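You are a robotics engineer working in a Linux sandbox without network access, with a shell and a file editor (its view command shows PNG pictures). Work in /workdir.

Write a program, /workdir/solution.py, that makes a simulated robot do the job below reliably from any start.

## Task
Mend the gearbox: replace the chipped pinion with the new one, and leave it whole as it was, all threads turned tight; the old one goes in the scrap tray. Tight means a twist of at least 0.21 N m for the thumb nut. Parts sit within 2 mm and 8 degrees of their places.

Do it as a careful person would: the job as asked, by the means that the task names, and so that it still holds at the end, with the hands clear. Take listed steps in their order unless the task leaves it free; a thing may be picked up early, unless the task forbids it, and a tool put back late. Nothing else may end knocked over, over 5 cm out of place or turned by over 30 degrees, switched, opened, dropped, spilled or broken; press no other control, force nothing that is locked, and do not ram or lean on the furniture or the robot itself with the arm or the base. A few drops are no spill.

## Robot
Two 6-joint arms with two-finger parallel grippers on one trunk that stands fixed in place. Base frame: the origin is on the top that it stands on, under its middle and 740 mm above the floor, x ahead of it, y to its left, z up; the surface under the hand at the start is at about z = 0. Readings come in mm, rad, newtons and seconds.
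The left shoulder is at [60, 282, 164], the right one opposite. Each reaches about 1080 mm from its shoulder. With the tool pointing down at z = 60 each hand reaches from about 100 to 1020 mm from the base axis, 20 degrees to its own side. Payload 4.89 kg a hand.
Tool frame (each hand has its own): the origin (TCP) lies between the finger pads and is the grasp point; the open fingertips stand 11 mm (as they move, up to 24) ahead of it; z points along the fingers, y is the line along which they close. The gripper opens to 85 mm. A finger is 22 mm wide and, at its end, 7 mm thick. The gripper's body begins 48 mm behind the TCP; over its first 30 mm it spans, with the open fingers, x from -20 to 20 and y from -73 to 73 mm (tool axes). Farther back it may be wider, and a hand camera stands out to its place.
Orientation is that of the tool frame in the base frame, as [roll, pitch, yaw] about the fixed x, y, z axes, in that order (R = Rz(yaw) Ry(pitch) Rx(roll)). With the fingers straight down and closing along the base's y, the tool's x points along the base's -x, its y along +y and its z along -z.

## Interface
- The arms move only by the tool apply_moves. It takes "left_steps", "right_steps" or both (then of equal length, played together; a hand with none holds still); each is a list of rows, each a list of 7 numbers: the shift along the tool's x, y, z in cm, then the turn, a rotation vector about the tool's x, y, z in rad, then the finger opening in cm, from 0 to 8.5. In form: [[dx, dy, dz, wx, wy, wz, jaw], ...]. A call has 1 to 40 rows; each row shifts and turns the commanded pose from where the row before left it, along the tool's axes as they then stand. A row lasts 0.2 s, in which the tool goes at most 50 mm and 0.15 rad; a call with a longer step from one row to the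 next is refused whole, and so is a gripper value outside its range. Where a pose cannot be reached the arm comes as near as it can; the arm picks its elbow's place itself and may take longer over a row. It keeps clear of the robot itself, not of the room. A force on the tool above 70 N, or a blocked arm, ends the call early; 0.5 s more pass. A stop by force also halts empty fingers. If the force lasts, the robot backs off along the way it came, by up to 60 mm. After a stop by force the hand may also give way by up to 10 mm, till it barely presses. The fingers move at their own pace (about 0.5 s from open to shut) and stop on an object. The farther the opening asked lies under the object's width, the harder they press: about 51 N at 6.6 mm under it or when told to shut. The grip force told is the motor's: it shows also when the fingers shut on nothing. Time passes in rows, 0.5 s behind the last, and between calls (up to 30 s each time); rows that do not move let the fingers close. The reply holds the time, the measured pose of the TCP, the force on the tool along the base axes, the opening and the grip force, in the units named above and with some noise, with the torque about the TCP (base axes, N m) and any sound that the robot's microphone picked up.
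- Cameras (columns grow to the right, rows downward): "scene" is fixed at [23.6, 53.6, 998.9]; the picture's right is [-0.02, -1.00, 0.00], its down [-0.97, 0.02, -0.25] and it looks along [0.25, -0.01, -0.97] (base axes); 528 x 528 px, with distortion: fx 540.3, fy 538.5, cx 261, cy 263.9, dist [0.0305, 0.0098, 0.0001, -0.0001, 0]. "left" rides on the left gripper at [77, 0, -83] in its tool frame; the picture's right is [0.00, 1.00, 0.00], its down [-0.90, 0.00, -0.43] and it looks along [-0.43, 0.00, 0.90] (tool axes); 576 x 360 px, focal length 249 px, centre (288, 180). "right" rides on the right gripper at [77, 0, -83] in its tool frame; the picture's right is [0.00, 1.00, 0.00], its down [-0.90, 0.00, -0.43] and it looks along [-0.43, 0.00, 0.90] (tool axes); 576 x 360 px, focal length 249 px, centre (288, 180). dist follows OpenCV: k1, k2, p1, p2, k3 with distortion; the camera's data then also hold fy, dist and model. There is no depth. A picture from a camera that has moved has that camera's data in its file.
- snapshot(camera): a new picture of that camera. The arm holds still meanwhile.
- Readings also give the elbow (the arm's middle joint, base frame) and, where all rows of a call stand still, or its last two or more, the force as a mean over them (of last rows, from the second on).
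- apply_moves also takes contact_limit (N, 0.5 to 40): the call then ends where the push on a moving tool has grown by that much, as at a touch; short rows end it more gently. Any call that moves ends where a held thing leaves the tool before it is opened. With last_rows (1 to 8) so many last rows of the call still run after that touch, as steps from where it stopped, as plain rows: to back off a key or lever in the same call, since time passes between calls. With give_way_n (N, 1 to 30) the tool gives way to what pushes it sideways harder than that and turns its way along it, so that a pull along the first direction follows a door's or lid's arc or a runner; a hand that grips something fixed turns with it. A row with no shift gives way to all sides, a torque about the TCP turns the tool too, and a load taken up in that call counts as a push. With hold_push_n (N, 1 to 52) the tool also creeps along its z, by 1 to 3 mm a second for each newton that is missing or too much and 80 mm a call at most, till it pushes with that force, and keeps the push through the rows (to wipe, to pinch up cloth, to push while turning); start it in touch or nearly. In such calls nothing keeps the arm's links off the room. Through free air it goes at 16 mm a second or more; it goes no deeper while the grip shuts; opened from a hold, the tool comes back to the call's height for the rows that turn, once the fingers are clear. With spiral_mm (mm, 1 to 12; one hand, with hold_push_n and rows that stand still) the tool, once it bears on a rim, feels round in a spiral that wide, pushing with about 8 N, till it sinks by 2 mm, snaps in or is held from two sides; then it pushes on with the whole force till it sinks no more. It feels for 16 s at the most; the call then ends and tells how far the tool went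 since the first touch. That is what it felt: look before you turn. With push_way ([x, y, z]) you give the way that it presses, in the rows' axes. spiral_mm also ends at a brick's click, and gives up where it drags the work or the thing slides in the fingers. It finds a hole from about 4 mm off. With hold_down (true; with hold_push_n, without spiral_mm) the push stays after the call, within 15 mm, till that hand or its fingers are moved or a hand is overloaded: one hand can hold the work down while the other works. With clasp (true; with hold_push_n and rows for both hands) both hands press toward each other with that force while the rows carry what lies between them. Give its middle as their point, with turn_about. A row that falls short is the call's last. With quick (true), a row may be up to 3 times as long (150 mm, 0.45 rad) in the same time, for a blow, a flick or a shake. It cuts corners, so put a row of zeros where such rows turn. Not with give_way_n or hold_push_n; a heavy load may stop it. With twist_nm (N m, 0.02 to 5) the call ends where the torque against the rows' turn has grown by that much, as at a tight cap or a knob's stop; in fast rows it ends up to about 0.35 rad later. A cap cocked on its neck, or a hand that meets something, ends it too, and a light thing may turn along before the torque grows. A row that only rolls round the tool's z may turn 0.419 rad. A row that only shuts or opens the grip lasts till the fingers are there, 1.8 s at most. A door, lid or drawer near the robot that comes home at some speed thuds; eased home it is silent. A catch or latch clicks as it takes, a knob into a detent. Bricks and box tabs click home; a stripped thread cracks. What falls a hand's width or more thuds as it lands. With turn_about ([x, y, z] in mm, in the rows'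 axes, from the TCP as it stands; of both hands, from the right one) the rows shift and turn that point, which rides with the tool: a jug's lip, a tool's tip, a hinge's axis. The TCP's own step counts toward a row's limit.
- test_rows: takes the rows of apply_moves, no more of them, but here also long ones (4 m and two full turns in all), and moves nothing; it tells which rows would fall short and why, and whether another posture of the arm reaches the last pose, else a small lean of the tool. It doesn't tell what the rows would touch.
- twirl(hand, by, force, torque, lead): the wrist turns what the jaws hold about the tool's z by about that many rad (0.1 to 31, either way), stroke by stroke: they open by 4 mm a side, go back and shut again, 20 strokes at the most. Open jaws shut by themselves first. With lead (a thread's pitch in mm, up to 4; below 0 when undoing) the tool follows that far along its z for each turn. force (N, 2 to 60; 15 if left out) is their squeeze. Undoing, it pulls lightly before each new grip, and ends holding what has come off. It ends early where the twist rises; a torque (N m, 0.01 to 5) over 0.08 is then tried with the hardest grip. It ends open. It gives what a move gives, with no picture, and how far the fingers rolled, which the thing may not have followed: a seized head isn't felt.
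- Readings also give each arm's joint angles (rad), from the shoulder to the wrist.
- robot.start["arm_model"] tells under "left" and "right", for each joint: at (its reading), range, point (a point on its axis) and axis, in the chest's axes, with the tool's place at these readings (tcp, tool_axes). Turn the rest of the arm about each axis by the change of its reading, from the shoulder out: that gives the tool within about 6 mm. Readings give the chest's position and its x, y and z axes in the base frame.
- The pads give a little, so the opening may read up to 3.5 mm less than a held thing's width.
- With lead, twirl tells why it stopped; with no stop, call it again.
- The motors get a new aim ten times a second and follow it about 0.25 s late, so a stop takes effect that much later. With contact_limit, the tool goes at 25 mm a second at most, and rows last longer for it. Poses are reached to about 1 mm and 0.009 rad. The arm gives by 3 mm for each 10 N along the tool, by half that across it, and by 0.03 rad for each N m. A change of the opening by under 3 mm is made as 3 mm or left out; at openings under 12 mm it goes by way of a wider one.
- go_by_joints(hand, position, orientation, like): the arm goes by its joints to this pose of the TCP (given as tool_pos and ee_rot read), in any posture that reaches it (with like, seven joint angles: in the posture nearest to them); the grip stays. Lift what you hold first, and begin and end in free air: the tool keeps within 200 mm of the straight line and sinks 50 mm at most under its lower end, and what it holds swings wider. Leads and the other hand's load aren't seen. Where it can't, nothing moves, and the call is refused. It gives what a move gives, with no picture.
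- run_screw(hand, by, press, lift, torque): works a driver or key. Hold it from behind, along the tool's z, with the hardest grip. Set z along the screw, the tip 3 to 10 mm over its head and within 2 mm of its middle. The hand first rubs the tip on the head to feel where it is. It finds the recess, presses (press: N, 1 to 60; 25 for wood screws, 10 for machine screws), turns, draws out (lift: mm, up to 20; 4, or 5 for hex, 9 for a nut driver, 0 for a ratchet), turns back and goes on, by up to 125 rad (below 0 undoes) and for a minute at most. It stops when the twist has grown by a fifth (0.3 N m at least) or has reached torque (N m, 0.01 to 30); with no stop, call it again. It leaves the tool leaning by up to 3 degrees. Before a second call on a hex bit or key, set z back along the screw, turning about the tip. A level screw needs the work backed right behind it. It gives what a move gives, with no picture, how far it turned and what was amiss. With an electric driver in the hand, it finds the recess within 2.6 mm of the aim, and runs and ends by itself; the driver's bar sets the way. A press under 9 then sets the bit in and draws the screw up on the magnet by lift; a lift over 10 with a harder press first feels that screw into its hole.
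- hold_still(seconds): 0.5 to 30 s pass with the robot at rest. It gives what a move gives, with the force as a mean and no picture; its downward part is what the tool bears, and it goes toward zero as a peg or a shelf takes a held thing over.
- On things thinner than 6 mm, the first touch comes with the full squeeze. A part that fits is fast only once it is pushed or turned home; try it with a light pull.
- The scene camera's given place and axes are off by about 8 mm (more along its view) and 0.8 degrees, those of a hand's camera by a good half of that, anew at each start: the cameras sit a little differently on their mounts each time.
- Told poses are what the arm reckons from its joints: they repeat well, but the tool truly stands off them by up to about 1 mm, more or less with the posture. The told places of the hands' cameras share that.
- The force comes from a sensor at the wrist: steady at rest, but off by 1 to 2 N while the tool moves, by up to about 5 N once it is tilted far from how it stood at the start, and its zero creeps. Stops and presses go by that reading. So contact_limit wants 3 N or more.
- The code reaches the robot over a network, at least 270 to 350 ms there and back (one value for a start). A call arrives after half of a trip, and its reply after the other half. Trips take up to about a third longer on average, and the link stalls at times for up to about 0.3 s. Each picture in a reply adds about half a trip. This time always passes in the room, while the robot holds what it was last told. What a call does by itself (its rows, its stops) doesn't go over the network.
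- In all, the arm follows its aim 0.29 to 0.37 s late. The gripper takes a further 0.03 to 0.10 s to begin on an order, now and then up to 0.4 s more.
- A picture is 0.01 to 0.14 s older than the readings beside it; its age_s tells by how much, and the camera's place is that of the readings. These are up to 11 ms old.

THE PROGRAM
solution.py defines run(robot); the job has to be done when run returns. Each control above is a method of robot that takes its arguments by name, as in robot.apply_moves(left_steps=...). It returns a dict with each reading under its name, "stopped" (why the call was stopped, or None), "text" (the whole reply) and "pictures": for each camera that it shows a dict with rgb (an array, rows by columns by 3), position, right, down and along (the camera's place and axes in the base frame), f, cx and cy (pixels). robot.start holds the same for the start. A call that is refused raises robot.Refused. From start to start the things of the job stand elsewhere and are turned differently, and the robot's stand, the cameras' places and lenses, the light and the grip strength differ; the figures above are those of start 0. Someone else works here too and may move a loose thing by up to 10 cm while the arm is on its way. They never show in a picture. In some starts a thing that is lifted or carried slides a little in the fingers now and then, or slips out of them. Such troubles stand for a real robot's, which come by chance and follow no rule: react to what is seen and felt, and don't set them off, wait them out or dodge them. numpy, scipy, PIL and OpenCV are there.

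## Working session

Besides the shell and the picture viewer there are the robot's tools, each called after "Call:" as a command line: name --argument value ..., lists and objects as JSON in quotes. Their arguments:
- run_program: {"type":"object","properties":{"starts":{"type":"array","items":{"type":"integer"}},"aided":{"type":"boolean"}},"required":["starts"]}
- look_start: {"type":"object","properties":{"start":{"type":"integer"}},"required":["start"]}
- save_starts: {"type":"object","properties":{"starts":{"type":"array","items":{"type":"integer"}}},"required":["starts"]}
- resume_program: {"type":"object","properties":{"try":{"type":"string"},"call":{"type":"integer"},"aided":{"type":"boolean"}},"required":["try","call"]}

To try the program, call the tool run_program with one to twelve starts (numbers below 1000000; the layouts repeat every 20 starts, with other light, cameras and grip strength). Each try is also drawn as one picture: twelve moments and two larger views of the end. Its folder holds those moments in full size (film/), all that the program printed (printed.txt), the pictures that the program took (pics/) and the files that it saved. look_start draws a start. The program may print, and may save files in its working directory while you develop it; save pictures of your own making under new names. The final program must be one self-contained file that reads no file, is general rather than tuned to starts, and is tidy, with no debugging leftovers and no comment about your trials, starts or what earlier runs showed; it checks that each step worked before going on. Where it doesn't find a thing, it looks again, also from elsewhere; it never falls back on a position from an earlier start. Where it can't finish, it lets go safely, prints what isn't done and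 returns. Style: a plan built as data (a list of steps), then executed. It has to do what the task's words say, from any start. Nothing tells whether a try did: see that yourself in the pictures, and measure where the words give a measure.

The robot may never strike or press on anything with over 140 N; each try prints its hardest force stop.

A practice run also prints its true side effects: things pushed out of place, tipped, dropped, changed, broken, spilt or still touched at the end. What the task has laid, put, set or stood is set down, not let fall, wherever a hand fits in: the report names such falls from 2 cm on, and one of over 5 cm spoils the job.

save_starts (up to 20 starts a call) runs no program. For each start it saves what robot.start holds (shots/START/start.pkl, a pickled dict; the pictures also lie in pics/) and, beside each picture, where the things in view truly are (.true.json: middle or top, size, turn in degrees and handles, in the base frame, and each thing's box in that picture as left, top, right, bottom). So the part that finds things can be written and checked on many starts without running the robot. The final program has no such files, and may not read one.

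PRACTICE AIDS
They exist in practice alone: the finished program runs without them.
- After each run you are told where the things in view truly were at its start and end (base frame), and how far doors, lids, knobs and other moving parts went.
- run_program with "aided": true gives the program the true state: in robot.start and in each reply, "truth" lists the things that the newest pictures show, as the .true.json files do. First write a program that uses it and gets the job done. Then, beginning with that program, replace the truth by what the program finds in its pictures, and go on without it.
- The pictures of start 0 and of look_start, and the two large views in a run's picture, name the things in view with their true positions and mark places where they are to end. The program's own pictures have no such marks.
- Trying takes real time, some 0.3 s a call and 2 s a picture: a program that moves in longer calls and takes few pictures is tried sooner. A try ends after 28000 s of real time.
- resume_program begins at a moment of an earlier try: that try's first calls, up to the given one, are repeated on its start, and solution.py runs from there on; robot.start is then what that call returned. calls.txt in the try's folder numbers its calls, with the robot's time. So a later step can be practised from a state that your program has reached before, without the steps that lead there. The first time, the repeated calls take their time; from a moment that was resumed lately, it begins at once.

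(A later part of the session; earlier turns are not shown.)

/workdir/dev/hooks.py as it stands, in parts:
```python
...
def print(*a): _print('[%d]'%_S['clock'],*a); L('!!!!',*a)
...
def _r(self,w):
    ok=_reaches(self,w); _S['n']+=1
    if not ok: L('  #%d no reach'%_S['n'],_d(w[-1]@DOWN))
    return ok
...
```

```bash
cd /workdir/runs; cat 016_start3/log.txt | cut -c1-230
```

```text
STEP draw the right arm out of the way t0
  #1 t4 move<make_room<carry_out n13  (329.6 -160.1 680.0 y-0.1 t0.4) F [-0.6  0.   0.2] T-0.01 w85.2 g0 
STEP find the gearbox t4
  #2 t6 move<look_from<find_gearbox n9  (400.3 470.2 320.1 y0.0 t0.0) F [ 0.4 -0.5  0.2] T0.01 w85.2 g0 
  #3 look look_from
  #4 t10 move<look_from<find_gearbox n14  (260.1 130.4 359.1 y0.0 t0.0) F [ 0.4  0.  -0.2] T0.01 w85.2 g0 
  #5 look look_from
  #6 t14 move<look_from<find_gearbox n10  (229.7 -100.5 280.7 y0.0 t0.0) F [0.3 0.4 0. ] T0.01 w85.2 g0 
  #7 look look_from
  #8 t17 move<find_gearbox<carry_out n6  (304.8 124.7 280.1 y0.0 t0.2) F [-0.1 -0.4  0.3] T0.00 w85.2 g0 
  #9 t22 move<look_from<find_gearbox n18  (305.0 99.9 190.2 y-120.3 t0.2) F [ 0.3  0.4 -0.3] T0.00 w85.2 g0 
  #10 look look_from
  #11 t25 move<look_from<find_gearbox n11  (305.2 124.5 149.9 y-49.9 t0.1) F [-0.1 -0.3 -0.2] T0.00 w85.2 g0 
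  #12 look look_from
  #13 t29 move<look_from<find_gearbox n14  (284.3 149.1 220.0 y20.3 t0.1) F [ 0.1 -0.6 -0.3] T-0.01 w85.2 g0 
  #14 look look_from
  #15 t33 move<look_from<find_gearbox n11  (304.9 124.6 160.2 y89.8 t0.2) F [-0.3  0.2 -0.3] T-0.01 w85.2 g0 
  #16 look look_from
STEP find the tray, the new pinion and room for the parts t33
STEP pull the knob off t33
  #17 t43 play<move<pick n13  (300.6 120.2 121.8 y0.2 t0.4) F [ 0.2  0.  -0.5] T-0.01 w54.3 g0 
  #18 t45 play<move<pick n6 {'contact_limit': 5} (300.6 120.4 106.3 y-0.3 t0.2) F [-0.1 -0.4  0.2] T0.00 w54.3 g0 
  #19 t47 play<pick<g n1  (300.7 120.2 106.6 y-0.3 t0.2) F [-0.2 -0.   0.3] T0.01 w41.6 g40 
  #20 look pick
    = pick knob None (301.0 120.6 80.0 y0.0 t0.0) grasp (0.4 0.4 -26.6 y0.3 t0.2) score [0.99] TRUE [300.0, 120.0] foot [80.0, 108.0] y-90.0 t0
  #22 t50 play<move<lift n2  (300.7 120.4 129.5 y-0.3 t0.1) F [ 0.2  0.  -0.8] T-0.01 w41.6 g40 heard: pop
  #23 t53 play<move<park n13  (399.0 329.7 63.9 y-0.3 t0.1) F [-0.1 -0.6 -0.7] T-0.01 w41.6 g40 
  #24 look set_down
    = track_held knob None (399.5 329.9 36.7 y0.0 t0.9) grasp (0.5 0.2 -27.2 y0.4 t1.0) score 0.97 TRUE [398.0, 329.0] foot [37.0, 65.0] y-90.0 t0
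  #25 t57 play<set_down<park n15 {'contact_limit': 3} (400.3 330.5 26.6 y-0.3 t1.0) F [0.1 0.  1. ] T0.00 w41.6 g40 stopped in row 14 (left hand): the force on the tool changed by as much as was asked; the commanded pose now lies 
  #26 t60 play<release<set_down n5  (399.9 330.2 58.7 y-0.3 t1.0) F [ 0.1 -0.2 -0.8] T-0.01 w54.3 g0 
  #27 look locate
    = locate knob True (400.3 330.5 0.0 y0.3 t0.0)  score 1.0 TRUE [399.0, 330.0] foot [0.0, 28.0] y-90.0 t0
STEP undo the left nut t60
  #28 t66 play<move<pick n24  (300.9 214.7 117.2 y-165.1 t0.3) F [ 0.2  0.1 -0.1] T0.01 w42.4 g0 
  #29 t68 play<move<pick n6 {'contact_limit': 5} (300.9 215.9 102.0 y-165.1 t0.3) F [ 0.  -0.3  0.5] T0.01 w42.4 g0 
  #30 t70 play<pick<g n1  (300.9 215.5 102.3 y-165.1 t0.2) F [ 0.3 -3.1  0.9] T0.09 w28.9 g40 
  #31 look pick
    = pick left nut None (300.8 215.5 76.0 y-0.4 t0.0) grasp (0.1 -0.1 -26.3 y164.7 t0.2) score [0.97] TRUE [300.0, 215.0] foot [76.0, 97.0] y-90.0 t0
  #32 t74 play<unscrew<carry_out n13  (301.0 214.4 103.1 y134.8 t0.1) F [-2.6 -8.6 -0.8] T-0.02 w28.9 g40 
  #33 t76 play<move<holds_by_thread n6  (300.9 214.4 103.1 y135.0 t0.2) F [  4.2  -6.4 -15.1] T-0.01 w28.9 g40 
  #34 t78 play<move<holds_by_thread n1  (300.9 214.5 103.1 y135.0 t0.2) F [-2.3 -9.5 -3.3] T0.01 w28.9 g40 
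  #35 t85 play<unscrew<carry_out n28  (301.6 213.9 105.3 y134.7 t0.7) F [ -0.6 -11.3  -0.9] T-0.01 w28.9 g39 
  #36 t88 play<move<holds_by_thread n6  (301.6 213.9 105.3 y134.8 t0.6) F [  0.2 -10.3 -11.9] T0.03 w28.9 g40 
  #37 t89 play<move<holds_by_thread n1  (301.6 213.9 105.3 y134.8 t0.6) F [ -2.1 -13.4  -3.3] T0.03 w28.9 g40 
  #38 t97 play<unscrew<carry_out n28  (302.0 213.3 107.3 y134.8 t0.7) F [ -1.7 -12.6  -0.8] T0.00 w28.9 g40 
  #39 t99 play<move<holds_by_thread n6  (302.0 213.4 107.3 y134.9 t0.9) F [  1.2 -14.5 -14.6] T0.06 w28.9 g39 
  #40 t100 play<move<holds_by_thread n1  (302.0 213.3 107.2 y134.8 t0.8) F [ -1.9 -12.4  -3.2] T0.06 w28.9 g39 
  #41 t108 play<unscrew<carry_out n28  (302.0 213.2 108.6 y134.3 t0.5) F [ -2.3 -10.6  -1. ] T0.01 w28.9 g40 
  #42 t110 play<move<holds_by_thread n6  (302.0 213.2 108.7 y134.6 t0.7) F [  1.3 -13.2 -14.8] T0.03 w29.2 g40 
  #43 t111 play<move<holds_by_thread n1  (302.1 213.2 108.7 y134.3 t0.4) F [ -2.1 -11.5  -3.6] T0.06 w29.2 g40 
  #44 t119 play<unscrew<carry_out n28  (302.0 213.2 110.2 y133.9 t0.6) F [-2.3 -9.3 -3.2] T0.00 w29.2 g40 
  #45 t121 play<move<holds_by_thread n6  (302.0 213.1 110.2 y134.0 t0.5) F [  0.4  -8.8 -15. ] T0.00 w29.2 g39 
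  #46 t122 play<move<holds_by_thread n1  (302.0 213.1 110.2 y134.1 t0.5) F [ -5.7 -12.6  -5.8] T0.01 w29.2 g40 
  #47 t130 play<unscrew<carry_out n28  (302.3 213.0 112.4 y133.7 t0.6) F [ -3.5 -10.4  -2.9] T0.01 w28.9 g40 
  #48 t132 play<move<holds_by_thread n6  (302.3 212.9 112.5 y133.9 t0.6) F [  1.4 -13.4 -15.3] T0.04 w28.9 g40 
  #49 t134 play<move<holds_by_thread n1  (302.3 212.9 112.5 y133.9 t0.4) F [ -5.1 -12.2  -3.1] T0.07 w28.9 g40 
  #50 t141 play<unscrew<carry_out n28  (303.2 213.1 114.6 y133.5 t0.8) F [ -3.8 -11.5  -1.9] T0.06 w28.9 g40 
  #51 t144 play<move<holds_by_thread n6  (304.2 215.6 119.6 y134.0 t0.3) F [-0.2  0.2 -0.8] T-0.01 w28.9 g40 
  #53 t145 play<move<lift n1  (304.2 215.4 127.0 y134.0 t0.3) F [ 0.3 -0.4 -0.8] T0.00 w28.9 g40 
  #54 t148 play<move<park n12  (416.1 419.5 64.8 y133.5 t0.2) F [-0.2 -0.2 -0.5] T0.01 w28.9 g40 
  #55 look set_down
    = track_held left nut None (416.5 419.4 37.3 y-61.8 t2.7) grasp (-0.4 -0.2 -27.5 y164.7 t2.9) score 0.56 TRUE [413.0, 422.0] foot [33.0, 55.0] y-151.0 t1
  #56 t152 play<set_down<park n15 {'contact_limit': 3} (415.6 420.2 31.6 y133.4 t2.8) F [ 0.1 -0.2  0.7] T0.02 w28.9 g40 stopped in row 12 (left hand): the force on the tool changed by as much as was asked; the commanded pose now 
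  #57 t154 play<release<set_down n5  (414.7 419.6 63.5 y133.4 t2.8) F [-0.3  0.4 -0.9] T0.01 w43.2 g0 
  #58 look locate
    = locate left nut True (412.4 424.3 0.0 y-60.8 t0.0)  score 0.97 TRUE [412.0, 424.0] foot [0.0, 21.0] y-151.0 t0
STEP undo the right nut t154
  #59 t164 play<move<pick n40  (310.8 61.7 130.4 y-162.3 t0.3) F [-0.3  0.4 -0.6] T-0.01 w43.2 g0 
  #60 t166 play<move<pick n6  (300.1 25.9 119.2 y168.2 t0.2) F [-0.2 -0.3  0.3] T0.01 w43.2 g0 
  #61 t168 play<move<pick n7 {'contact_limit': 5} (300.9 25.3 102.0 y168.2 t0.3) F [ 0.1  0.2 -0.3] T0.01 w43.2 g0 
  #62 t170 play<pick<g n1  (300.8 24.9 102.2 y168.2 t0.3) F [-0.2 -0.1  0.7] T-0.05 w29.2 g40 
  #63 look pick
    = pick right nut None (300.5 25.5 76.0 y0.6 t0.0) grasp (0.5 -0.6 -26.2 y-167.6 t0.3) score [0.92] TRUE [300.0, 25.0] foot [76.0, 97.0] y-90.0 t0
  #64 t174 play<unscrew<carry_out n13  (300.5 24.6 103.3 y108.4 t0.2) F [-2.5 -3.4  0.3] T-0.02 w29.2 g40 
  #65 t176 play<move<holds_by_thread n6  (300.4 24.6 103.3 y108.6 t0.4) F [ -1.1  -5.5 -10.6] T-0.01 w29.2 g40 
  #66 t177 play<move<holds_by_thread n1  (300.4 24.6 103.3 y108.4 t0.3) F [-3.4 -0.1 -2.1] T0.01 w29.2 g40 
  #67 t185 play<unscrew<carry_out n28  (300.5 24.0 105.5 y108.2 t0.3) F [-2.2 -3.7 -0.5] T-0.03 w29.2 g40 
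  #68 t187 play<move<holds_by_thread n6  (300.5 24.0 105.5 y108.3 t0.3) F [ -0.3  -6.8 -13.5] T-0.03 w29.2 g40 
  #69 t188 play<move<holds_by_thread n1  (300.5 24.0 105.5 y108.3 t0.3) F [-2.8 -0.9 -2.3] T-0.02 w29.2 g40 
  #70 t195 play<unscrew<carry_out n28  (300.9 23.8 107.6 y107.6 t0.3) F [-2.  -3.1  0.1] T-0.02 w29.2 g40 
  #71 t198 play<move<holds_by_thread n6  (300.9 23.8 107.6 y107.8 t0.4) F [ -0.4  -6.  -10.1] T-0.01 w29.2 g39 
  #72 t199 play<move<holds_by_thread n1  (300.9 23.7 107.6 y107.9 t0.3) F [-2.8 -0.5 -2.6] T0.04 w29.2 g40 
  #73 t206 play<unscrew<carry_out n28  (300.7 23.8 110.0 y107.6 t0.3) F [-3.7 -3.4 -2.6] T-0.02 w29.2 g39 
  #74 t209 play<move<holds_by_thread n6  (300.8 23.7 110.0 y107.7 t0.2) F [ -0.3  -5.4 -13.5] T0.02 w29.2 g40 
  #75 t210 play<move<holds_by_thread n1  (300.8 23.7 110.0 y107.7 t0.1) F [-2.8 -0.5 -5.8] T0.04 w29.2 g40 
  #76 t218 play<unscrew<carry_out n28  (300.9 22.8 112.8 y107.2 t0.4) F [-4.8 -1.9 -0.1] T0.00 w29.2 g40 
  #77 t220 play<move<holds_by_thread n6  (300.9 22.8 112.8 y107.4 t0.3) F [ -0.6  -5.4 -13.2] T0.06 w29.2 g40 
  #78 t221 play<move<holds_by_thread n1  (301.0 22.7 112.8 y107.3 t0.2) F [-4.8 -0.6 -2.7] T0.04 w29.2 g40 
  #79 t229 play<unscrew<carry_out n28  (301.1 22.7 114.3 y107.0 t0.5) F [-6.  -2.4 -0.3] T-0.01 w29.2 g40 
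  #80 t231 play<move<holds_by_thread n6  (301.2 22.7 114.4 y107.1 t0.5) F [ -4.   -6.4 -12.9] T0.02 w29.2 g39 
  #81 t232 play<move<holds_by_thread n1  (301.1 22.7 114.4 y107.0 t0.4) F [-6.2 -1.  -1.7] T0.05 w29.2 g40 
  #82 t240 play<unscrew<carry_out n28  (301.5 22.2 116.3 y106.7 t0.6) F [-6.  -1.  -0.8] T0.03 w28.9 g40 
  #83 t242 play<move<holds_by_thread n6  (303.3 22.5 121.3 y107.2 t0.7) F [-0.1  0.1 -0.5] T0.00 w28.9 g40 
  #85 t244 play<move<lift n1  (302.9 22.7 127.2 y107.2 t0.7) F [ 0.1  0.1 -0.5] T0.00 w28.9 g40 
  #86 t246 play<move<park n7  (294.5 -60.0 63.7 y106.8 t0.1) F [0.1 0.1 0. ] T0.01 w28.9 g39 
  #87 look set_down
    = track_held right nut None (295.1 -60.1 34.0 y-60.8 t2.6) grasp (-0.2 -0.6 -29.7 y-167.6 t2.5) score 0.6 TRUE [293.0, -57.0] foot [31.0, 52.0] y-149.0 t0
  #88 t250 play<set_down<park n14 {'contact_limit': 3} (294.8 -61.7 33.3 y106.8 t2.6) F [0.  0.1 0.6] T0.01 w28.9 g40 stopped in row 11 (left hand): the force on the tool changed by as much as was asked; the commanded pose now lie
  #89 t252 play<release<set_down n5  (294.4 -61.2 65.6 y106.8 t2.6) F [ 0.2  0.1 -0.2] T-0.01 w43.2 g0 
  #90 look locate
    = locate right nut False (293.5 -57.0 0.0 y-58.4 t0.0)  score 0.97 TRUE [293.0, -57.0] foot [0.0, 21.0] y-148.0 t0
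STEP lift the bridge off t252
  #91 t259 play<move<pick n29  (302.0 120.1 106.8 y-90.2 t0.2) F [0.2 0.  0.5] T0.01 w43.2 g0 
  #92 t261 play<move<pick n7 {'contact_limit': 5} (300.6 120.9 90.6 y-90.2 t0.2) F [-0.2  0.2  0.5] T0.01 w43.2 g0 
  #93 t264 play<pick<g n1  (300.6 120.9 90.6 y-89.9 t0.3) F [-0.2  0.3  0.8] T0.02 w30.0 g40 
  #94 look pick
    = pick bridge None (301.0 120.1 66.0 y0.0 t0.0) grasp (0.7 0.3 -24.6 y89.9 t0.3) score [0.86] TRUE [301.0, 120.0] foot [66.0, 76.0] y-90.0 t0
  #96 t266 play<move<lift n3  (300.5 121.0 127.5 y-89.9 t0.2) F [ 0.1  0.4 -2.2] T-0.01 w30.0 g40 
  #97 t271 play<move<park n18  (519.4 405.8 62.5 y-89.9 t0.2) F [-0.3 -0.3 -1.7] T0.00 w30.0 g40 
  #98 look set_down
    = track_held bridge None (519.8 405.0 37.9 y0.0 t0.1) grasp (0.7 0.3 -24.6 y89.9 t0.3) score 0.97 TRUE [519.0, 404.0] foot [37.0, 48.0] y-90.0 t0
  #99 t275 play<set_down<park n15 {'contact_limit': 3} (519.4 405.7 24.5 y-90.0 t0.3) F [-0.3  0.4  0.8] T-0.02 w30.0 g40 stopped in row 13 (left hand): the force on the tool changed by as much as was asked; the commanded pose now
  #100 t277 play<release<set_down n5  (519.2 405.4 56.4 y-90.0 t0.3) F [ 0.1  0.3 -0.7] T0.00 w42.8 g0 
  #101 look locate
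    = locate bridge True (519.8 404.5 0.0 y0.0 t0.0)  score 0.96 TRUE [519.0, 404.0] foot [0.0, 10.0] y-90.0 t0
STEP find the pins t277
  #102 t281 move<look_from<find_pins n15  (321.8 120.4 135.8 y-60.0 t0.2) F [ 0.1  0.  -0.3] T0.01 w42.8 g0 
  #103 look look_from
  #104 t285 move<look_from<find_pins n10  (321.0 120.4 135.3 y0.2 t0.1) F [-0.2  0.4 -0.5] T-0.01 w42.8 g0 
  #105 look look_from
STEP lift the spider off t285
  #106 t288 play<move<pick n4  (301.1 120.5 90.6 y0.1 t0.1) F [ 0.1 -0.1  0.3] T0.02 w42.8 g0 
  #107 t290 play<move<pick n6 {'contact_limit': 5} (300.8 120.6 74.9 y0.1 t0.1) F [-0.2  0.   0. ] T0.02 w42.8 g0 
  #108 t292 play<pick<g n1  (300.7 120.6 74.9 y0.1 t0.0) F [-0.4  0.1  0.4] T0.02 w27.9 g40 
  #109 look pick
    = pick spider None (300.7 120.8 44.0 y0.0 t0.0) grasp (-0.0 0.2 -30.9 y-0.1 t0.0) score [0.77] TRUE [309.0, 120.0] foot [44.0, 64.0] y-90.0 t0
  #111 t294 play<move<lift n4  (300.6 120.8 134.1 y0.1 t0.1) F [-0.2  0.2 -1. ] T0.01 w27.9 g39 
  #112 t299 play<move<park n18  (399.4 539.3 68.8 y0.1 t0.1) F [-0.4  0.  -0.8] T0.01 w27.9 g41 
  #113 look set_down
    = track_held spider None (399.4 539.5 37.9 y0.0 t0.1) grasp (-0.0 0.2 -30.9 y-0.1 t0.0) score 0.94 TRUE [408.0, 539.0] foot [38.0, 58.0] y-90.0 t0
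  #114 t303 play<set_down<park n15 {'contact_limit': 3} (400.5 539.5 30.9 y0.1 t0.1) F [ 0.  -0.3  0.8] T0.01 w27.9 g40 stopped in row 13 (left hand): the force on the tool changed by as much as was asked; the commanded pose now l
  #115 t305 play<release<set_down n5  (400.3 539.5 62.9 y0.1 t0.1) F [ 0.1 -0.1 -0.6] T0.01 w40.8 g0 
  #116 look locate
    = locate spider True (400.9 540.3 -0.0 y-0.0 t0.0)  score 0.88 TRUE [409.0, 540.0] foot [0.0, 20.0] y-90.0 t0
STEP find the chipped pinion t305
  #117 t310 move<look_from<find_chipped n16  (360.8 120.8 140.6 y0.1 t0.1) F [ 0.   0.2 -0.1] T0.01 w40.8 g0 
  #118 look look_from
STEP put the chipped pinion in the scrap tray t310
  #119 t314 play<move<pick n12  (282.6 88.0 71.9 y60.0 t0.1) F [ 0.1 -0.1 -0.2] T0.02 w34.8 g0 
  #120 t317 play<move<pick n7 {'contact_limit': 5} (281.7 88.0 55.1 y60.0 t0.1) F [-0.4  0.1  0.1] T0.02 w34.8 g0 
  #121 t318 play<pick<g n1  (281.7 88.0 55.3 y60.4 t0.1) F [-0.2  0.1  0.2] T0.02 w21.6 g40 
  #122 look pick
    = pick chipped pinion None (282.2 88.0 16.0 y-10.0 t0.0) grasp (0.3 -0.4 -39.3 y-70.4 t0.1) score [0.21] TRUE [281.0, 87.0] foot [16.0, 44.0] y-110.0 t0
  #124 t321 play<move<lift n4  (281.9 88.1 105.8 y60.4 t0.1) F [-0.2  0.1 -1.4] T0.00 w21.6 g40 
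  #125 t325 play<move<scrap n16  (336.5 -195.3 91.5 y1.2 t0.3) F [-0.4  0.2 -0.8] T0.02 w21.6 g40 
  #126 look locate
    = locate tray True (335.0 -194.5 0.0 y141.0 t0.0)  score 0.6 TRUE [336.0, -195.0] foot [0.0, 30.0] y-39.0 t0
  #127 look set_down
    = track_held chipped pinion None (336.6 -195.8 52.2 y-69.2 t0.2) grasp (0.3 -0.4 -39.3 y-70.4 t0.1) score 0.09 TRUE [336.0, -196.0] foot [52.0, 80.0] y-169.0 t0
  #128 t330 play<set_down<scrap n17 {'contact_limit': 3} (337.4 -196.2 43.6 y1.3 t0.2) F [0.1 0.  0.7] T0.02 w21.6 g40 stopped in row 15 (left hand): the force on the tool changed by as much as was asked; the commanded pose now li
  #129 t332 play<release<set_down n5  (337.1 -195.8 75.6 y1.3 t0.2) F [-0.1 -0.1 -0.8] T0.01 w34.5 g0 
STEP put the new pinion in t332
  #131 t335 play<move<approach n7  (207.6 -91.7 72.2 y2.9 t0.1) F [-0.4  0.  -0.4] T0.01 w34.5 g0 
  #132 look locate
    = locate new pinion True (207.0 -91.5 0.0 y2.8 t0.0)  score 0.98 TRUE [206.0, -92.0] foot [0.0, 28.0] y23.0 t0
  #133 t338 play<move<pick n11 {'contact_limit': 5} (206.8 -91.1 39.8 y2.9 t0.1) F [-0.3 -0.3 -0.1] T0.03 w34.5 g0 
  #134 t340 play<pick<g n1  (206.8 -91.2 39.8 y2.9 t0.4) F [-0.3 -0.1  0. ] T0.03 w20.4 g39 
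  #135 look pick
    = pick new pinion None (206.8 -90.9 0.0 y3.6 t0.0) grasp (0.1 -0.0 -39.8 y0.7 t0.4) score [0.85] TRUE [206.0, -91.0] foot [0.0, 28.0] y24.0 t0
  #136 t346 play<move<present n20  (283.2 87.4 106.3 y69.0 t0.6) F [-0.7  0.2 -0.5] T0.01 w20.4 g40 
  #137 look present
    = track_held new pinion None (283.1 87.5 67.3 y70.0 t0.3) grasp (0.3 -0.2 -39.0 y1.0 t0.8) score 0.71 TRUE [283.0, 87.0] foot [66.0, 95.0] y90.0 t0
  #138 t351 play<move<feel_in n21 {'contact_limit': 4} (282.0 88.1 55.5 y69.0 t0.8) F [-0.2  0.4  0.1] T0.02 w20.4 g40 stopped in row 21 (left hand): the force on the tool changed by as much as was asked; the commanded pose now li
  #139 t354 play<release<put_in n5  (282.0 88.3 88.0 y69.0 t0.8) F [-0.3 -0.2 -0.7] T0.02 w34.5 g0 
  #140 look measure_on_axis
    = measure_on_axis new pinion True (282.3 87.9 16.0 y-10.5 t0.0)  score 0.56 TRUE [282.0, 87.0] foot [16.0, 44.0] y90.0 t0
STEP put the spider back t354
  #142 t360 play<move<approach n19  (399.5 540.3 63.6 y0.1 t0.1) F [-0.4 -0.4 -0.4] T0.00 w41.6 g0 
  #143 look locate
    = locate spider True (400.5 540.4 -0.0 y0.0 t0.0)  score 0.89 TRUE [409.0, 540.0] foot [0.0, 20.0] y-90.0 t0
  #144 t364 play<move<pick n11 {'contact_limit': 5} (400.7 540.5 30.9 y0.2 t0.1) F [-0.3  0.2  0.1] T0.02 w41.6 g0 
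  #145 t365 play<pick<g n1  (400.7 540.5 31.0 y0.2 t0.1) F [-0.2  0.2  0.4] T0.02 w27.9 g40 
  #146 look pick
    = pick spider None (400.2 540.8 -0.0 y0.1 t0.0) grasp (-0.5 0.2 -31.0 y-0.1 t0.1) score [0.94] TRUE [409.0, 540.0] foot [0.0, 20.0] y-90.0 t0
  #147 t371 play<move<present n21  (300.1 119.8 135.3 y0.2 t0.1) F [ 0.   0.6 -0.6] T0.01 w27.9 g40 
  #148 look present
    = track_held spider None (299.5 120.2 104.6 y-0.1 t0.3) grasp (-0.6 0.4 -30.7 y-0.3 t0.5) score 0.94 TRUE [308.0, 120.0] foot [104.0, 124.0] y-90.0 t0
  #149 t377 play<move<feel_in n24 {'contact_limit': 4} (301.7 120.4 74.8 y0.2 t0.1) F [-0.8  0.5  1.2] T0.05 w27.9 g40 stopped in row 24 (left hand): the force on the tool changed by as much as was asked; the commanded pose now li
  #150 t379 play<release<put_in n5  (301.3 121.1 107.0 y0.2 t0.1) F [-0.4  0.1 -0.8] T0.02 w40.8 g0 
  #151 look measure_on_axis
    = measure_on_axis spider True (300.8 120.8 45.0 y-0.0 t0.0)  score 0.83 TRUE [310.0, 120.0] foot [44.0, 64.0] y-90.0 t0
STEP put the bridge back t379
  #153 t384 play<move<approach n17  (520.8 404.3 57.8 y-90.2 t0.3) F [-0.4  0.  -0.1] T0.01 w43.6 g0 
  #154 look locate
    = locate bridge True (519.8 404.7 0.0 y0.0 t0.0)  score 0.97 TRUE [519.0, 404.0] foot [0.0, 10.0] y-90.0 t0
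  #155 t388 play<move<pick n11 {'contact_limit': 5} (519.9 404.2 24.7 y-89.8 t0.1) F [ 0.   0.2 -0.2] T0.02 w43.6 g0 
  #156 t390 play<pick<g n1  (519.8 404.2 24.6 y-89.9 t0.1) F [-0.2  0.1  0.2] T0.04 w30.0 g40 
  #157 look pick
    = pick bridge None (520.4 404.7 0.0 y0.1 t0.0) grasp (-0.5 0.6 -24.6 y89.9 t0.1) score [0.97] TRUE [520.0, 404.0] foot [0.0, 10.0] y-90.0 t0
  #158 t396 play<move<present n22  (300.3 119.5 127.2 y-89.8 t0.2) F [ 0.3  0.5 -1.5] T0.01 w30.0 g40 
  #159 look present
    = track_held bridge None (300.6 119.9 103.1 y0.1 t0.2) grasp (-0.4 0.3 -24.1 y89.9 t0.0) score 0.85 TRUE [300.0, 120.0] foot [103.0, 113.0] y-90.0 t0
  #160 t400 play<move<feel_in n17 {'contact_limit': 4} (301.1 119.7 90.4 y-89.8 t0.1) F [-0.4  0.4 -1.4] T0.01 w30.0 g40 stopped in row 17 (left hand): the force on the tool changed by as much as was asked; the commanded pose now 
  #161 t402 play<release<put_in n5  (300.7 119.9 122.9 y-89.8 t0.1) F [-0.1 -0.1 -0.4] T0.00 w42.8 g0 
  #162 look measure_on_axis
    = measure_on_axis bridge True (301.4 120.2 65.8 y0.1 t0.0)  score 0.9 TRUE [301.0, 120.0] foot [66.0, 76.0] y-90.0 t0
STEP screw the left nut on t402
  #164 t411 play<move<approach n33  (413.5 424.4 58.5 y134.0 t0.2) F [ 0.1  0.  -0.5] T0.01 w42.8 g0 
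  #165 look locate
    = locate left nut True (412.6 424.1 0.0 y-60.9 t0.0)  score 0.97 TRUE [412.0, 424.0] foot [0.0, 21.0] y-151.0 t0
  #166 t415 play<move<pick n11 {'contact_limit': 5} (412.6 423.4 25.7 y134.5 t0.4) F [-0.2  0.2  0.3] T0.03 w42.8 g0 
  #167 t417 play<pick<g n1  (412.7 423.4 25.9 y134.5 t0.4) F [-0.3  0.2  0.5] T0.00 w28.9 g39 
  #168 look pick
    = pick left nut None (412.8 424.4 0.0 y-60.8 t0.0) grasp (0.7 -0.6 -25.9 y164.7 t0.4) score [0.97] TRUE [412.0, 424.0] foot [0.0, 21.0] y-151.0 t0
  #169 t421 play<move<present n15  (300.3 215.6 128.1 y134.5 t0.1) F [-0.2  0.9 -0.3] T0.02 w28.9 g40 
  #170 look present
    = track_held left nut None (300.2 216.4 102.2 y-60.8 t0.5) grasp (0.7 -0.6 -25.9 y164.7 t0.4) score 0.91 TRUE [300.0, 216.0] foot [102.0, 123.0] y-151.0 t0
  #171 t425 play<move<feel_in n13 {'contact_limit': 4} (300.5 214.6 108.4 y134.9 t0.6) F [-0.7  0.4  0.5] T-0.01 w28.9 g40 stopped in row 11 (left hand): the force on the tool changed by as much as was asked; the commanded pose no
  #172 t429 play<screw_on<carry_out n13 {'twist_nm': 0.12} (300.7 215.4 107.2 y-165.1 t0.4) F [-0.3  4.4  0.1] T0.04 w28.9 g40 
  #173 t432 play<move<holds_by_thread n6  (300.7 215.3 107.2 y-165.5 t0.6) F [  2.6   2.8 -11.1] T0.03 w28.9 g40 
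  #174 t433 play<move<holds_by_thread n1  (300.7 215.3 107.2 y-165.4 t0.6) F [ 0.4  3.5 -2.3] T-0.03 w28.9 g39 
  #175 t438 play<screw_on<carry_out n15  (301.0 214.4 108.3 y135.0 t0.3) F [-0.9 -0.9  0.2] T0.05 w28.9 g40 
  #176 t441 play<screw_on<carry_out n13 {'twist_nm': 0.12} (301.4 215.4 107.1 y-164.7 t0.4) F [-0.1  5.3  0. ] T0.04 w28.9 g40 
  #177 t447 play<screw_on<carry_out n15  (300.6 214.6 107.2 y135.2 t0.4) F [-1.2 -0.2  0.4] T0.05 w28.9 g40 
  #178 t450 play<screw_on<carry_out n13 {'twist_nm': 0.12} (301.0 215.4 106.1 y-164.7 t0.4) F [-1.   2.3 -0.1] T0.03 w28.9 g40 
  #179 t455 play<screw_on<carry_out n15  (301.0 214.1 106.2 y135.4 t0.2) F [-1.8 -1.   0.1] T0.04 w28.9 g39 
  #180 t459 play<screw_on<carry_out n13 {'twist_nm': 0.12} (301.4 215.5 104.8 y-165.0 t0.3) F [-0.8  3.3  3.5] T0.06 w28.9 g39 
  #181 t463 play<screw_on<carry_out n15  (301.2 214.1 104.6 y135.4 t0.1) F [-1.3 -1.7  0.1] T0.01 w28.9 g40 
  #182 t467 play<screw_on<carry_out n13 {'twist_nm': 0.12} (301.5 215.3 103.4 y-165.0 t0.3) F [-0.1  2.   2.5] T0.05 w28.9 g40 
  #183 t472 play<screw_on<carry_out n15  (301.1 214.2 103.2 y135.3 t0.2) F [-1.1 -2.3 -0.4] T0.03 w28.9 g40 
  #184 t476 play<screw_on<carry_out n13 {'twist_nm': 0.12} (301.6 215.5 102.2 y-165.0 t0.3) F [-0.4  2.7 -0.1] T0.04 w28.9 g40 
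  #185 t481 play<screw_on<carry_out n15  (301.1 214.3 102.1 y135.3 t0.3) F [-1.3 -2.1  0.8] T0.04 w28.9 g40 
  #186 t483 play<screw_on<carry_out n13 {'twist_nm': 0.12} (300.2 215.1 101.7 y53.1 t0.3) F [2.4 3.1 0.8] T-0.34 w28.9 g40 stopped in row 6 (left hand): the torque grew by the amount asked; the commanded pose is now the measured o
  #187 t485 play<release<screw_on n5  (299.6 214.6 134.0 y56.9 t0.4) F [-0.4 -0.2 -0.5] T0.02 w42.8 g0 
  #188 look measure_on_axis
    = measure_on_axis left nut True (300.7 215.5 76.2 y10.2 t0.0)  score 0.96 TRUE [300.0, 215.0] foot [76.0, 97.0] y130.0 t0
STEP turn the left nut tight t485
  #189 t488 play<move<pick n3  (300.6 215.9 118.1 y56.9 t0.2) F [-0.1  0.3  0.2] T0.02 w42.8 g0 
  #190 t490 play<move<pick n6 {'contact_limit': 5} (301.0 215.6 102.2 y56.9 t0.2) F [-0.2  0.1  0. ] T0.01 w42.8 g0 
  #191 t492 play<pick<g n1  (300.7 215.8 102.3 y56.8 t0.4) F [-0.9  3.   1.8] T-0.04 w29.2 g40 
  #192 look pick
    = pick left nut None (300.3 215.4 76.2 y9.8 t0.0) grasp (-0.6 -0.1 -26.1 y-47.0 t0.4) score [0.96] TRUE [300.0, 215.0] foot [76.0, 97.0] y130.0 t0
  #193 t505 twirl n0 {'hand': 'left', 'by': 3, 'force': 40, 'torque': 0.4, 'lead': 1.25} (300.8 216.0 102.3 y53.8 t0.1) F [ 0.  -0.1  0. ] T0.01 w43.6 g0 fingers rolled: 0.0 | strokes: 2 | stopped: the twist at the wrist rose to t
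  #194 t507 play<release<tighten n5  (300.8 216.3 134.3 y53.8 t0.1) F [-0.2 -0.3 -0.5] T0.02 w43.6 g0 
  #195 look measure_on_axis
    = measure_on_axis left nut True (300.7 215.5 76.0 y7.5 t0.0)  score 0.96 TRUE [300.0, 215.0] foot [76.0, 97.0] y128.0 t0
STEP screw the right nut on t507
  #197 t511 play<move<approach n12  (294.0 -57.7 57.9 y106.6 t0.1) F [-0.5 -0.2  0.8] T0.02 w43.6 g0 
  #198 look locate
    = locate right nut True (293.4 -56.8 0.0 y-58.3 t0.0)  score 1.0 TRUE [293.0, -57.0] foot [0.0, 21.0] y-148.0 t0
  #199 t515 play<move<pick n10 {'contact_limit': 5} (293.8 -56.8 26.4 y106.6 t0.1) F [-0.3 -0.1  0.6] T0.03 w43.6 g0 
  #200 t516 play<pick<g n1  (293.7 -56.8 26.4 y106.6 t0.1) F [-0.3 -0.1  0.6] T0.03 w28.9 g40 
  #201 look pick
    = pick right nut None (294.2 -56.7 0.0 y-58.1 t0.0) grasp (-0.1 -0.5 -26.4 y-164.7 t0.1) score [0.99] TRUE [293.0, -57.0] foot [0.0, 21.0] y-148.0 t0
  #202 t519 play<move<present n9  (299.2 25.7 126.4 y108.3 t0.2) F [-0.2 -0.8 -0.1] T0.03 w28.9 g40 
  #203 look present
    = track_held right nut None (299.8 25.7 100.0 y-56.5 t0.3) grasp (-0.1 -0.5 -26.4 y-164.7 t0.1) score 0.77 TRUE [299.0, 25.0] foot [100.0, 121.0] y-147.0 t0
  #204 t523 play<move<feel_in n12 {'contact_limit': 4} (300.2 25.5 108.8 y108.3 t0.1) F [-0.1 -0.3  0.9] T0.03 w28.9 g40 stopped in row 11 (left hand): the force on the tool changed by as much as was asked; the commanded pose now 
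  #205 t527 play<screw_on<carry_out n13 {'twist_nm': 0.12} (300.0 25.2 108.0 y168.4 t0.1) F [-0.1  0.3  0.5] T0.06 w28.9 g40 
  #206 t529 play<move<holds_by_thread n6  (300.0 25.2 108.0 y168.5 t0.1) F [  1.3  -1.  -11.8] T0.02 w28.9 g40 
  #207 t530 play<move<holds_by_thread n1  (300.0 25.2 108.0 y168.5 t0.1) F [-4.5  1.2 -4.2] T0.03 w28.9 g40 
  #208 t536 play<screw_on<carry_out n15  (300.3 24.7 108.5 y108.4 t0.1) F [-1.2 -0.5  0.1] T0.06 w28.9 g40 
  #209 t539 play<screw_on<carry_out n13 {'twist_nm': 0.12} (300.7 25.0 107.7 y168.3 t0.0) F [-0.2 -1.2  0.2] T0.05 w28.9 g40 
  #210 t544 play<screw_on<carry_out n15  (300.4 24.9 107.6 y108.1 t0.1) F [-1.7 -0.7  0.8] T0.06 w28.9 g40 
  #211 t548 play<screw_on<carry_out n13 {'twist_nm': 0.12} (300.3 25.1 106.6 y168.2 t0.1) F [-0.3  0.2  3.2] T0.04 w28.9 g40 
  #212 t553 play<screw_on<carry_out n15  (300.3 25.4 105.7 y108.3 t0.1) F [0.8 0.  0.7] T0.06 w28.9 g39 
  #213 t556 play<screw_on<carry_out n13 {'twist_nm': 0.12} (300.1 25.1 104.8 y168.2 t0.1) F [-0.1 -0.4  0.4] T0.05 w28.9 g40 
  #214 t561 play<screw_on<carry_out n15  (300.3 25.1 104.8 y108.2 t0.2) F [0.9 0.  0.6] T0.05 w28.9 g40 
  #215 t565 play<screw_on<carry_out n13 {'twist_nm': 0.12} (300.1 25.2 103.8 y168.3 t0.3) F [-0.4  0.3  0.1] T0.06 w28.9 g40 
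  #216 t570 play<screw_on<carry_out n15  (300.1 25.1 103.8 y108.1 t0.2) F [ 1.1 -0.5  0.6] T0.06 w28.9 g40 
  #217 t573 play<screw_on<carry_out n13 {'twist_nm': 0.12} (300.3 25.3 102.6 y168.0 t0.2) F [-0.2  0.8  3.3] T0.06 w28.9 g39 
  #218 t578 play<screw_on<carry_out n15  (300.4 25.1 102.1 y108.3 t0.1) F [-0.1 -0.3  0.4] T0.03 w28.9 g40 
  #219 t580 play<screw_on<carry_out n13 {'twist_nm': 0.12} (300.5 25.0 101.9 y26.8 t0.2) F [ 1.2 -0.9  0.5] T-0.21 w28.9 g40 stopped in row 5 (left hand): the torque grew by the amount asked; the commanded pose is now the measured
  #220 t582 play<release<screw_on n5  (300.3 25.2 133.9 y29.0 t0.2) F [-0.3 -0.3 -0.1] T0.02 w42.8 g0 
  #221 look measure_on_axis
    = measure_on_axis right nut True (300.5 25.5 76.2 y12.6 t0.0)  score 1.0 TRUE [300.0, 25.0] foot [76.0, 97.0] y134.0 t0
STEP turn the right nut tight t582
  #222 t584 play<move<pick n3  (300.1 25.2 117.9 y29.0 t0.3) F [-0.4 -0.6  1. ] T0.03 w42.8 g0 
  #223 t587 play<move<pick n6 {'contact_limit': 5} (301.1 25.0 102.5 y29.0 t0.3) F [-0.1 -0.4  0.5] T0.04 w42.8 g0 
  #224 t588 play<pick<g n1  (300.9 25.4 102.4 y29.0 t0.2) F [-0.4  0.2  1.1] T0.04 w28.9 g40 
  #225 look pick
    = pick right nut None (300.9 25.6 76.2 y13.3 t0.0) grasp (0.1 0.3 -26.2 y-15.7 t0.2) score [0.93] TRUE [300.0, 25.0] foot [76.0, 97.0] y134.0 t0
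  #226 t602 twirl n0 {'hand': 'left', 'by': 3, 'force': 40, 'torque': 0.4, 'lead': 1.25} (301.2 25.1 102.1 y14.4 t0.5) F [-0.2 -0.6  0.4] T0.03 w43.6 g0 fingers rolled: 0.209 | strokes: 2 | stopped: the twist at the wrist rose to 
  #227 t604 play<release<tighten n5  (301.2 25.1 134.4 y14.4 t0.5) F [ 0.  -0.2  0.2] T0.01 w43.6 g0 
  #228 look measure_on_axis
    = measure_on_axis right nut True (300.6 25.4 76.3 y-1.7 t0.0)  score 1.0 TRUE [300.0, 25.0] foot [76.0, 97.0] y119.0 t0
STEP press the knob on t604
  #230 t608 play<move<approach n13  (399.6 331.1 57.9 y0.6 t0.2) F [-0.5 -0.5  0.5] T0.02 w54.9 g0 
  #231 look locate
    = locate knob True (400.2 330.8 0.0 y0.2 t0.0)  score 1.0 TRUE [399.0, 330.0] foot [0.0, 28.0] y-90.0 t0
  #232 t612 play<move<pick n10 {'contact_limit': 5} (401.1 331.1 26.0 y0.1 t0.3) F [-0.1 -0.4  0.7] T0.03 w54.9 g0 
  #233 t614 play<pick<g n1  (400.6 330.9 26.3 y0.1 t0.3) F [-0.3 -0.3  0.7] T0.02 w41.6 g40 
  #234 look pick
    = pick knob None (399.7 331.5 0.0 y-0.1 t0.0) grasp (-0.9 0.5 -26.3 y-0.2 t0.3) score [1.0] TRUE [399.0, 331.0] foot [0.0, 28.0] y-90.0 t1
  #235 t618 play<move<present n15  (302.5 119.8 129.1 y0.1 t0.3) F [-0.2  0.1  0. ] T0.02 w41.6 g39 
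  #236 look present
    = track_held knob None (301.6 120.4 102.8 y-0.1 t0.0) grasp (-0.9 0.5 -26.3 y-0.2 t0.3) score 1.0 TRUE [301.0, 120.0] foot [103.0, 131.0] y-90.0 t1
  #237 t622 play<move<feel_in n12 {'contact_limit': 4} (302.0 119.8 107.7 y0.6 t0.3) F [ 0.  -0.2  2. ] T0.03 w41.6 g40 stopped in row 12 (left hand): the force on the tool changed by as much as was asked; the commanded pose now l
  #238 t626 play<press_on<carry_out n12 {'hold_push_n': 35} (302.4 120.1 103.0 y0.6 t0.3) F [-3.8  2.9 28.8] T0.02 w41.6 g40 heard: snap
  #239 t628 play<release<press_on n5  (301.3 120.5 132.4 y0.6 t0.3) F [-0.4 -0.3  0.1] T0.01 w54.3 g0 
  #240 look measure_on_axis
    = measure_on_axis knob True (301.1 120.6 80.1 y0.7 t0.0)  score 1.0 TRUE [300.0, 120.0] foot [80.0, 108.0] y-89.0 t0
STEP take the hand away t628
  #241 t631 play<move<withdraw n8  (301.4 121.0 279.4 y0.1 t0.1) F [-0.3 -0.6  0.5] T0.01 w54.3 g0 
!!!! The gearbox is mended.
```

```bash
cd /workdir/dev; cat > lg.py <<'E'
#!/usr/bin/env python3
"""lg.py run from to : compact log lines between two call numbers"""
import sys,re
run=sys.argv[1]; a=int(sys.argv[2]) if len(sys.argv)>2 else 0; b=int(sys.argv[3]) if len(sys.argv)>3 else 10**6
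n=0; skipped=0
for l in open(f'/workdir/runs/{run}/log.txt'):
    m=re.match(r'\s*#(\d+)',l)
    if m: n=int(m.group(1))
    if not a<=n<=b: continue
    if 'no reach' in l: skipped+=1; continue
    if skipped: print('  (no reach x%d)'%skipped); skipped=0
    l=l.rstrip().replace('play<','').replace('move<','').replace('<carry_out','').replace("{'contact_limit': ",'cl').replace('}','').replace("{'twist_nm': ",'tw').replace('None ','')
    l=re.sub(r'stopped in row (\d+) \(left hand\): the force on the tool changed by.*?(heard.*)?$',r'TOUCH r\1 \2',l)
    l=re.sub(r'stopped in row (\d+) \(left hand\): the torque grew by.*?(heard.*)?$',r'TWIST r\1 \2',l)
    l=re.sub(r'\s+',' ',l).replace('[ ','[').replace(' ]',']').replace('.0,',',').replace('.0]',']')
    if re.match(r' #\d+ look',l): print(l.split(' look')[0].strip(),end=' '); continue
    print(l[:210].strip())
E
chmod +x lg.py; ./lg.py 016_start0 126 205
```

```text
#126 = locate tray True (177.2 -96.8 0.0 y54.7 t0.0) score 0.64 TRUE [177, -96] foot [0, 30] y-125.0 t0
#127 = track_held chipped pinion (176.2 -96.9 53.0 y-50.4 t0.4) grasp (-0.6 -0.1 -39.5 y-50.0 t0.4) score 0.16 TRUE [176, -97] foot [53, 81] y-170.0 t0
#128 t327 set_down<scrap n17 cl3 (179.0 -96.4 43.6 y0.2 t0.5) F [0.5 0. 0.4] T0.06 w21.6 g51 TOUCH r15
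#129 t329 release<set_down n5 (178.7 -96.3 75.6 y0.2 t0.5) F [0.3 -0.3 -0.9] T0.02 w34.4 g0
STEP put the new pinion in t329
#131 t332 approach n6 (312.9 -100.2 70.7 y-5.2 t0.1) F [-0.3 -0.2 -0.5] T0.04 w34.4 g0
#132 #133 t336 look_from<search n9 (312.8 -100.4 230.9 y-5.2 t0.1) F [1. -0.2 -1.] T0.02 w34.4 g0
#134 = search new pinion (368.2 -40.4 0.0 y6.8 t0.0) score 0.66 TRUE [368, -41] foot [0, 28] y107.0 t0
= locate new pinion False (368.2 -40.4 0.0 y6.8 t0.0) score 0.66 TRUE [368, -41] foot [0, 28] y107.0 t0
#136 t340 approach n8 (367.4 -40.6 71.1 y6.6 t0.1) F [1. -0.3 0.3] T0.01 w34.4 g0
#137 = locate new pinion True (367.9 -40.7 0.0 y7.1 t0.0) score 0.92 TRUE [368, -41] foot [0, 28] y107.0 t0
#138 t343 pick n10 cl5 (368.8 -40.7 39.5 y6.6 t0.1) F [0.2 -0.5 0.1] T0.05 w34.4 g0
#139 t344 pick<g n1 (368.8 -40.7 39.6 y6.6 t0.1) F [0.3 -0.2 0.5] T0.06 w21.6 g50
#140 = pick new pinion (368.2 -40.6 0.0 y7.1 t0.0) grasp (-0.5 0.1 -39.6 y0.5 t0.1) score [0.88] TRUE [368, -41] foot [0, 28] y107.0 t0
#141 t350 present n18 (280.3 88.1 106.6 y69.7 t0.3) F [0.2 -0.6 0.1] T0.02 w21.1 g51
#142 = track_held new pinion (280.0 87.5 67.0 y70.2 t0.2) grasp (-0.5 0.1 -39.6 y0.5 t0.1) score 0.3 TRUE [280, 87] foot [67, 95] y173.0 t0
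#143 t353 feel_in n21 cl4 (282.1 87.5 91.4 y69.7 t0.3) F [-0.2 0.2 -0.7] T-0.01 w20.8 g52 TOUCH r10
#144 t354 feel_in n17 cl4 (282.4 88.4 93.0 y66.4 t0.4) F [-0.1 -0.8 -0.5] T0.03 w20.8 g51 TOUCH r4
#145 t358 feel_in n17 cl4 (281.4 88.1 69.8 y72.2 t0.2) F [0.9 -0.2 -0.1] T0.05 w20.4 g50 TOUCH r13
#146 t360 feel_in n11 cl4 (281.4 88.6 69.8 y63.7 t0.2) F [0.1 -0.1 -0.7] T0.02 w20.4 g51 TOUCH r6
#147 t362 feel_in n11 cl4 (281.1 88.1 68.8 y75.5 t0.2) F [0.8 0.5 -0.8] T0.02 w20.4 g50 TOUCH r6
#148 t363 feel_in n10 cl4 (281.3 88.1 68.6 y75.0 t0.3) F [0. 0.3 -0.7] T0.05 w20.4 g50 TOUCH r2
#149 t365 feel_in n9 cl4 (280.8 88.3 69.4 y69.5 t0.2) F [0.8 -0.2 -0.6] T0.01 w20.4 g50 TOUCH r5
#150 t366 feel_in n10 cl4 (281.1 88.2 70.3 y66.1 t0.0) F [1.1 -0.5 -0.8] T0.03 w20.4 g51 TOUCH r3
#151 t368 feel_in n11 cl4 (281.1 87.9 71.5 y75.4 t0.3) F [0.5 0.6 -0.7] T0.02 w20.4 g51 TOUCH r4
!!!! Could not put the new pinion in: the new pinion does not go in.
#153 t372 park n14 (325.1 -105.1 77.2 y66.5 t0.2) F [0.9 0.5 -0.7] T0.02 w20.4 g51
#154 = track_held new pinion (324.7 -105.6 37.6 y67.0 t0.1) grasp (-0.5 0.1 -39.6 y0.5 t0.1) score 0.41 TRUE [325, -106] foot [38, 66] y177.0 t0
#155 t376 set_down<park n15 cl3 (325.3 -105.0 39.3 y66.5 t0.2) F [0.1 -0.4 -0.1] T0.02 w20.4 g51 TOUCH r14
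#156 t378 release<set_down n5 (325.0 -104.4 71.3 y66.5 t0.1) F [0.3 0.3 -0.7] T0.00 w34.4 g0
#158 t380 approach n2 (324.8 -105.4 71.2 y67.0 t0.1) F [0.3 -0.1 -0.6] T0.01 w34.4 g0
#159 = locate new pinion True (325.4 -105.8 0.0 y57.6 t0.0) score 0.9 TRUE [325, -106] foot [0, 28] y178.0 t0
#160 t384 pick n10 cl5 (326.2 -105.5 39.7 y67.0 t0.1) F [0.5 -0.6 0.2] T0.04 w34.4 g0
#161 t385 pick<g n1 (326.0 -105.4 39.8 y67.0 t0.4) F [0.3 -0.3 0.3] T0.06 w20.4 g50
#162 = pick new pinion (326.4 -106.1 -0.0 y58.7 t0.0) grasp (-0.6 -0.3 -39.8 y-8.3 t0.4) score [0.85] TRUE [326, -106] foot [0, 28] y179.0 t0
#163 t390 present n16 (281.2 88.5 107.0 y58.4 t0.2) F [0.4 0. -0.2] T0.03 w20.4 g50
#164 = track_held new pinion (281.4 87.8 67.2 y50.1 t0.2) grasp (-0.6 -0.3 -39.8 y-8.3 t0.4) score 0.74 TRUE [281, 88] foot [67, 95] y170.0 t0
#165 t395 feel_in n21 cl4 (281.4 87.9 55.9 y58.4 t0.3) F [0.6 0.3 0.6] T0.03 w20.4 g51 TOUCH r21
#166 t398 release<put_in n5 (281.2 87.9 88.2 y57.9 t0.2) F [0.3 0.2 -1.] T0.00 w34.4 g0
#167 = measure_on_axis new pinion True (281.5 87.5 15.6 y9.9 t0.0) score 0.53 TRUE [281, 87] foot [16, 44] y170.0 t0
STEP put the spider back t398
#169 t402 approach n12 (340.3 344.9 61.5 y0.2 t0.2) F [-0.1 -0.2 -0.8] T0.03 w41.2 g0
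#170 = locate spider True (340.8 345.0 0.0 y-0.1 t0.0) score 0.81 TRUE [350, 345] foot [0, 20] y-90.0 t0
#171 t406 pick n10 cl5 (340.9 345.1 31.7 y-0.2 t0.2) F [0.3 0. -0.1] T0.02 w41.2 g0
#172 t407 pick<g n1 (340.8 345.1 31.7 y-0.2 t0.2) F [0.1 0. 0.1] T0.03 w28.1 g51
#173 = pick spider (340.5 345.2 0.0 y-0.1 t0.0) grasp (-0.4 0.3 -31.7 y0.1 t0.2) score [0.93] TRUE [350, 345] foot [0, 20] y-90.0 t0
#174 t410 present n15 (330.5 286.3 122.9 y-0.3 t0.1) F [0. 0.2 -0.5] T0.02 w0.0 g28 stopped in row 8 (left hand): the held thing left the tool; the commanded pose is now the measured one
!!!! Could not put the spider back: the spider has slipped out of the fingers.
#175 t412 let_go n1 (330.4 286.2 122.7 y-0.3 t0.1) F [0.3 0.3 -0.8] T0.02 w10.0 g0
#176 t413 let_go n2 (330.3 286.1 150.3 y-0.3 t0.1) F [0.5 -0.2 -0.8] T0.05 w10.0 g0
#178 t415 approach n5 (330.1 286.9 62.5 y-0.2 t0.0) F [0.4 -0.1 0.] T0.03 w40.8 g0
#179 = locate spider False (337.7 317.7 0.0 y14.7 t0.0) score 0.77 TRUE [346, 320] foot [0, 20] y-75.0 t0
#181 t418 approach n4 (337.7 317.2 63.3 y14.9 t0.2) F [0.1 -0.6 -0.6] T0.04 w40.8 g0
#182 = locate spider True (337.8 317.6 0.0 y14.7 t0.0) score 0.81 TRUE [346, 320] foot [0, 20] y-75.0 t0
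#183 t422 pick n11 cl5 (337.8 318.3 30.7 y14.3 t0.4) F [0.4 0. 0.2] T0.03 w40.8 g0
#184 t423 pick<g n1 (337.9 318.3 30.7 y14.3 t0.4) F [0.3 0. 0.3] T0.02 w28.1 g51
#185 = pick spider (337.4 318.0 0.0 y14.7 t0.0) grasp (-0.5 -0.3 -30.7 y0.4 t0.4) score [0.9] TRUE [346, 321] foot [0, 20] y-75.0 t0
#186 t427 present n14 (300.9 119.8 134.1 y-0.5 t0.4) F [0.5 0.4 -0.9] T0.04 w28.1 g51
#187 = track_held spider (300.5 119.7 103.4 y-0.1 t0.3) grasp (-0.5 -0.3 -30.7 y0.4 t0.4) score 0.77 TRUE [309, 120] foot [103, 124] y-90.0 t0
#188 t433 feel_in n24 cl4 (300.6 120.6 83.4 y-0.5 t0.4) F [0.4 -0.3 -0.7] T0.05 w28.1 g50 TOUCH r22
#189 t435 feel_in n8 cl4 (301.1 120.5 82.9 y-1.1 t0.6) F [-0.2 -1.6 -1.] T-0.01 w28.1 g51 TOUCH r5
#190 t437 feel_in n8 cl4 (300.4 120.5 82.4 y-0.1 t0.3) F [-0.4 -1.4 -0.9] T0.00 w28.1 g51 TOUCH r6
#191 t438 feel_in n7 cl4 (300.6 122.0 84.9 y-1.4 t0.7) F [0.7 -1.2 -1.1] T0.01 w28.1 g51 TOUCH r5
#192 t440 feel_in n9 cl4 (301.2 119.8 81.9 y-0.0 t0.7) F [1.3 0.7 -1.7] T-0.13 w28.1 g51 TOUCH r7
#193 t442 feel_in n7 cl4 (301.7 120.1 82.8 y-0.0 t0.3) F [-0.4 -0.2 -0.9] T0.02 w28.1 g50 TOUCH r5
#194 t444 feel_in n9 cl4 (299.9 120.8 83.6 y-0.6 t0.5) F [2.2 -1.6 -0.3] T0.00 w28.1 g51 TOUCH r6
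#195 t446 feel_in n8 cl4 (300.0 122.4 85.4 y-2.2 t0.4) F [0.3 -0.5 -0.6] T0.04 w28.1 g51 TOUCH r4
#196 t448 feel_in n9 cl4 (300.8 119.2 83.5 y0.7 t0.4) F [0.4 0. -0.9] T0.04 w28.1 g51 TOUCH r7
!!!! Could not put the spider back: the spider does not go in.
#198 t452 park n15 (340.4 344.9 68.2 y14.5 t0.5) F [0.2 0.1 -0.2] T0.05 w28.1 g51
#199 = track_held spider (339.0 344.5 37.6 y14.8 t2.4) grasp (-1.3 -0.3 -30.6 y0.3 t2.2) score 0.94 TRUE [348, 347] foot [36, 59] y-75.0 t2
#200 t456 set_down<park n15 cl3 (338.8 344.7 30.7 y14.5 t1.8) F [0.2 0.3 0.3] T0.02 w28.1 g51 TOUCH r13
#201 t458 release<set_down n5 (339.0 344.8 62.7 y14.5 t1.9) F [0.2 0.1 -1.1] T0.02 w40.8 g0
#203 t460 approach n2 (338.1 344.9 63.4 y14.5 t0.1) F [0.3 -0.3 -0.6] T0.03 w40.8 g0
#204 = locate spider True (338.9 345.1 0.0 y14.9 t0.0) score 0.81 TRUE [348, 347] foot [0, 20] y-75.0 t0
#205 t464 pick n11 cl5 (339.5 344.8 30.8 y15.0 t0.1) F [0.4 -0.1 0.2] T0.02 w40.8 g0
```

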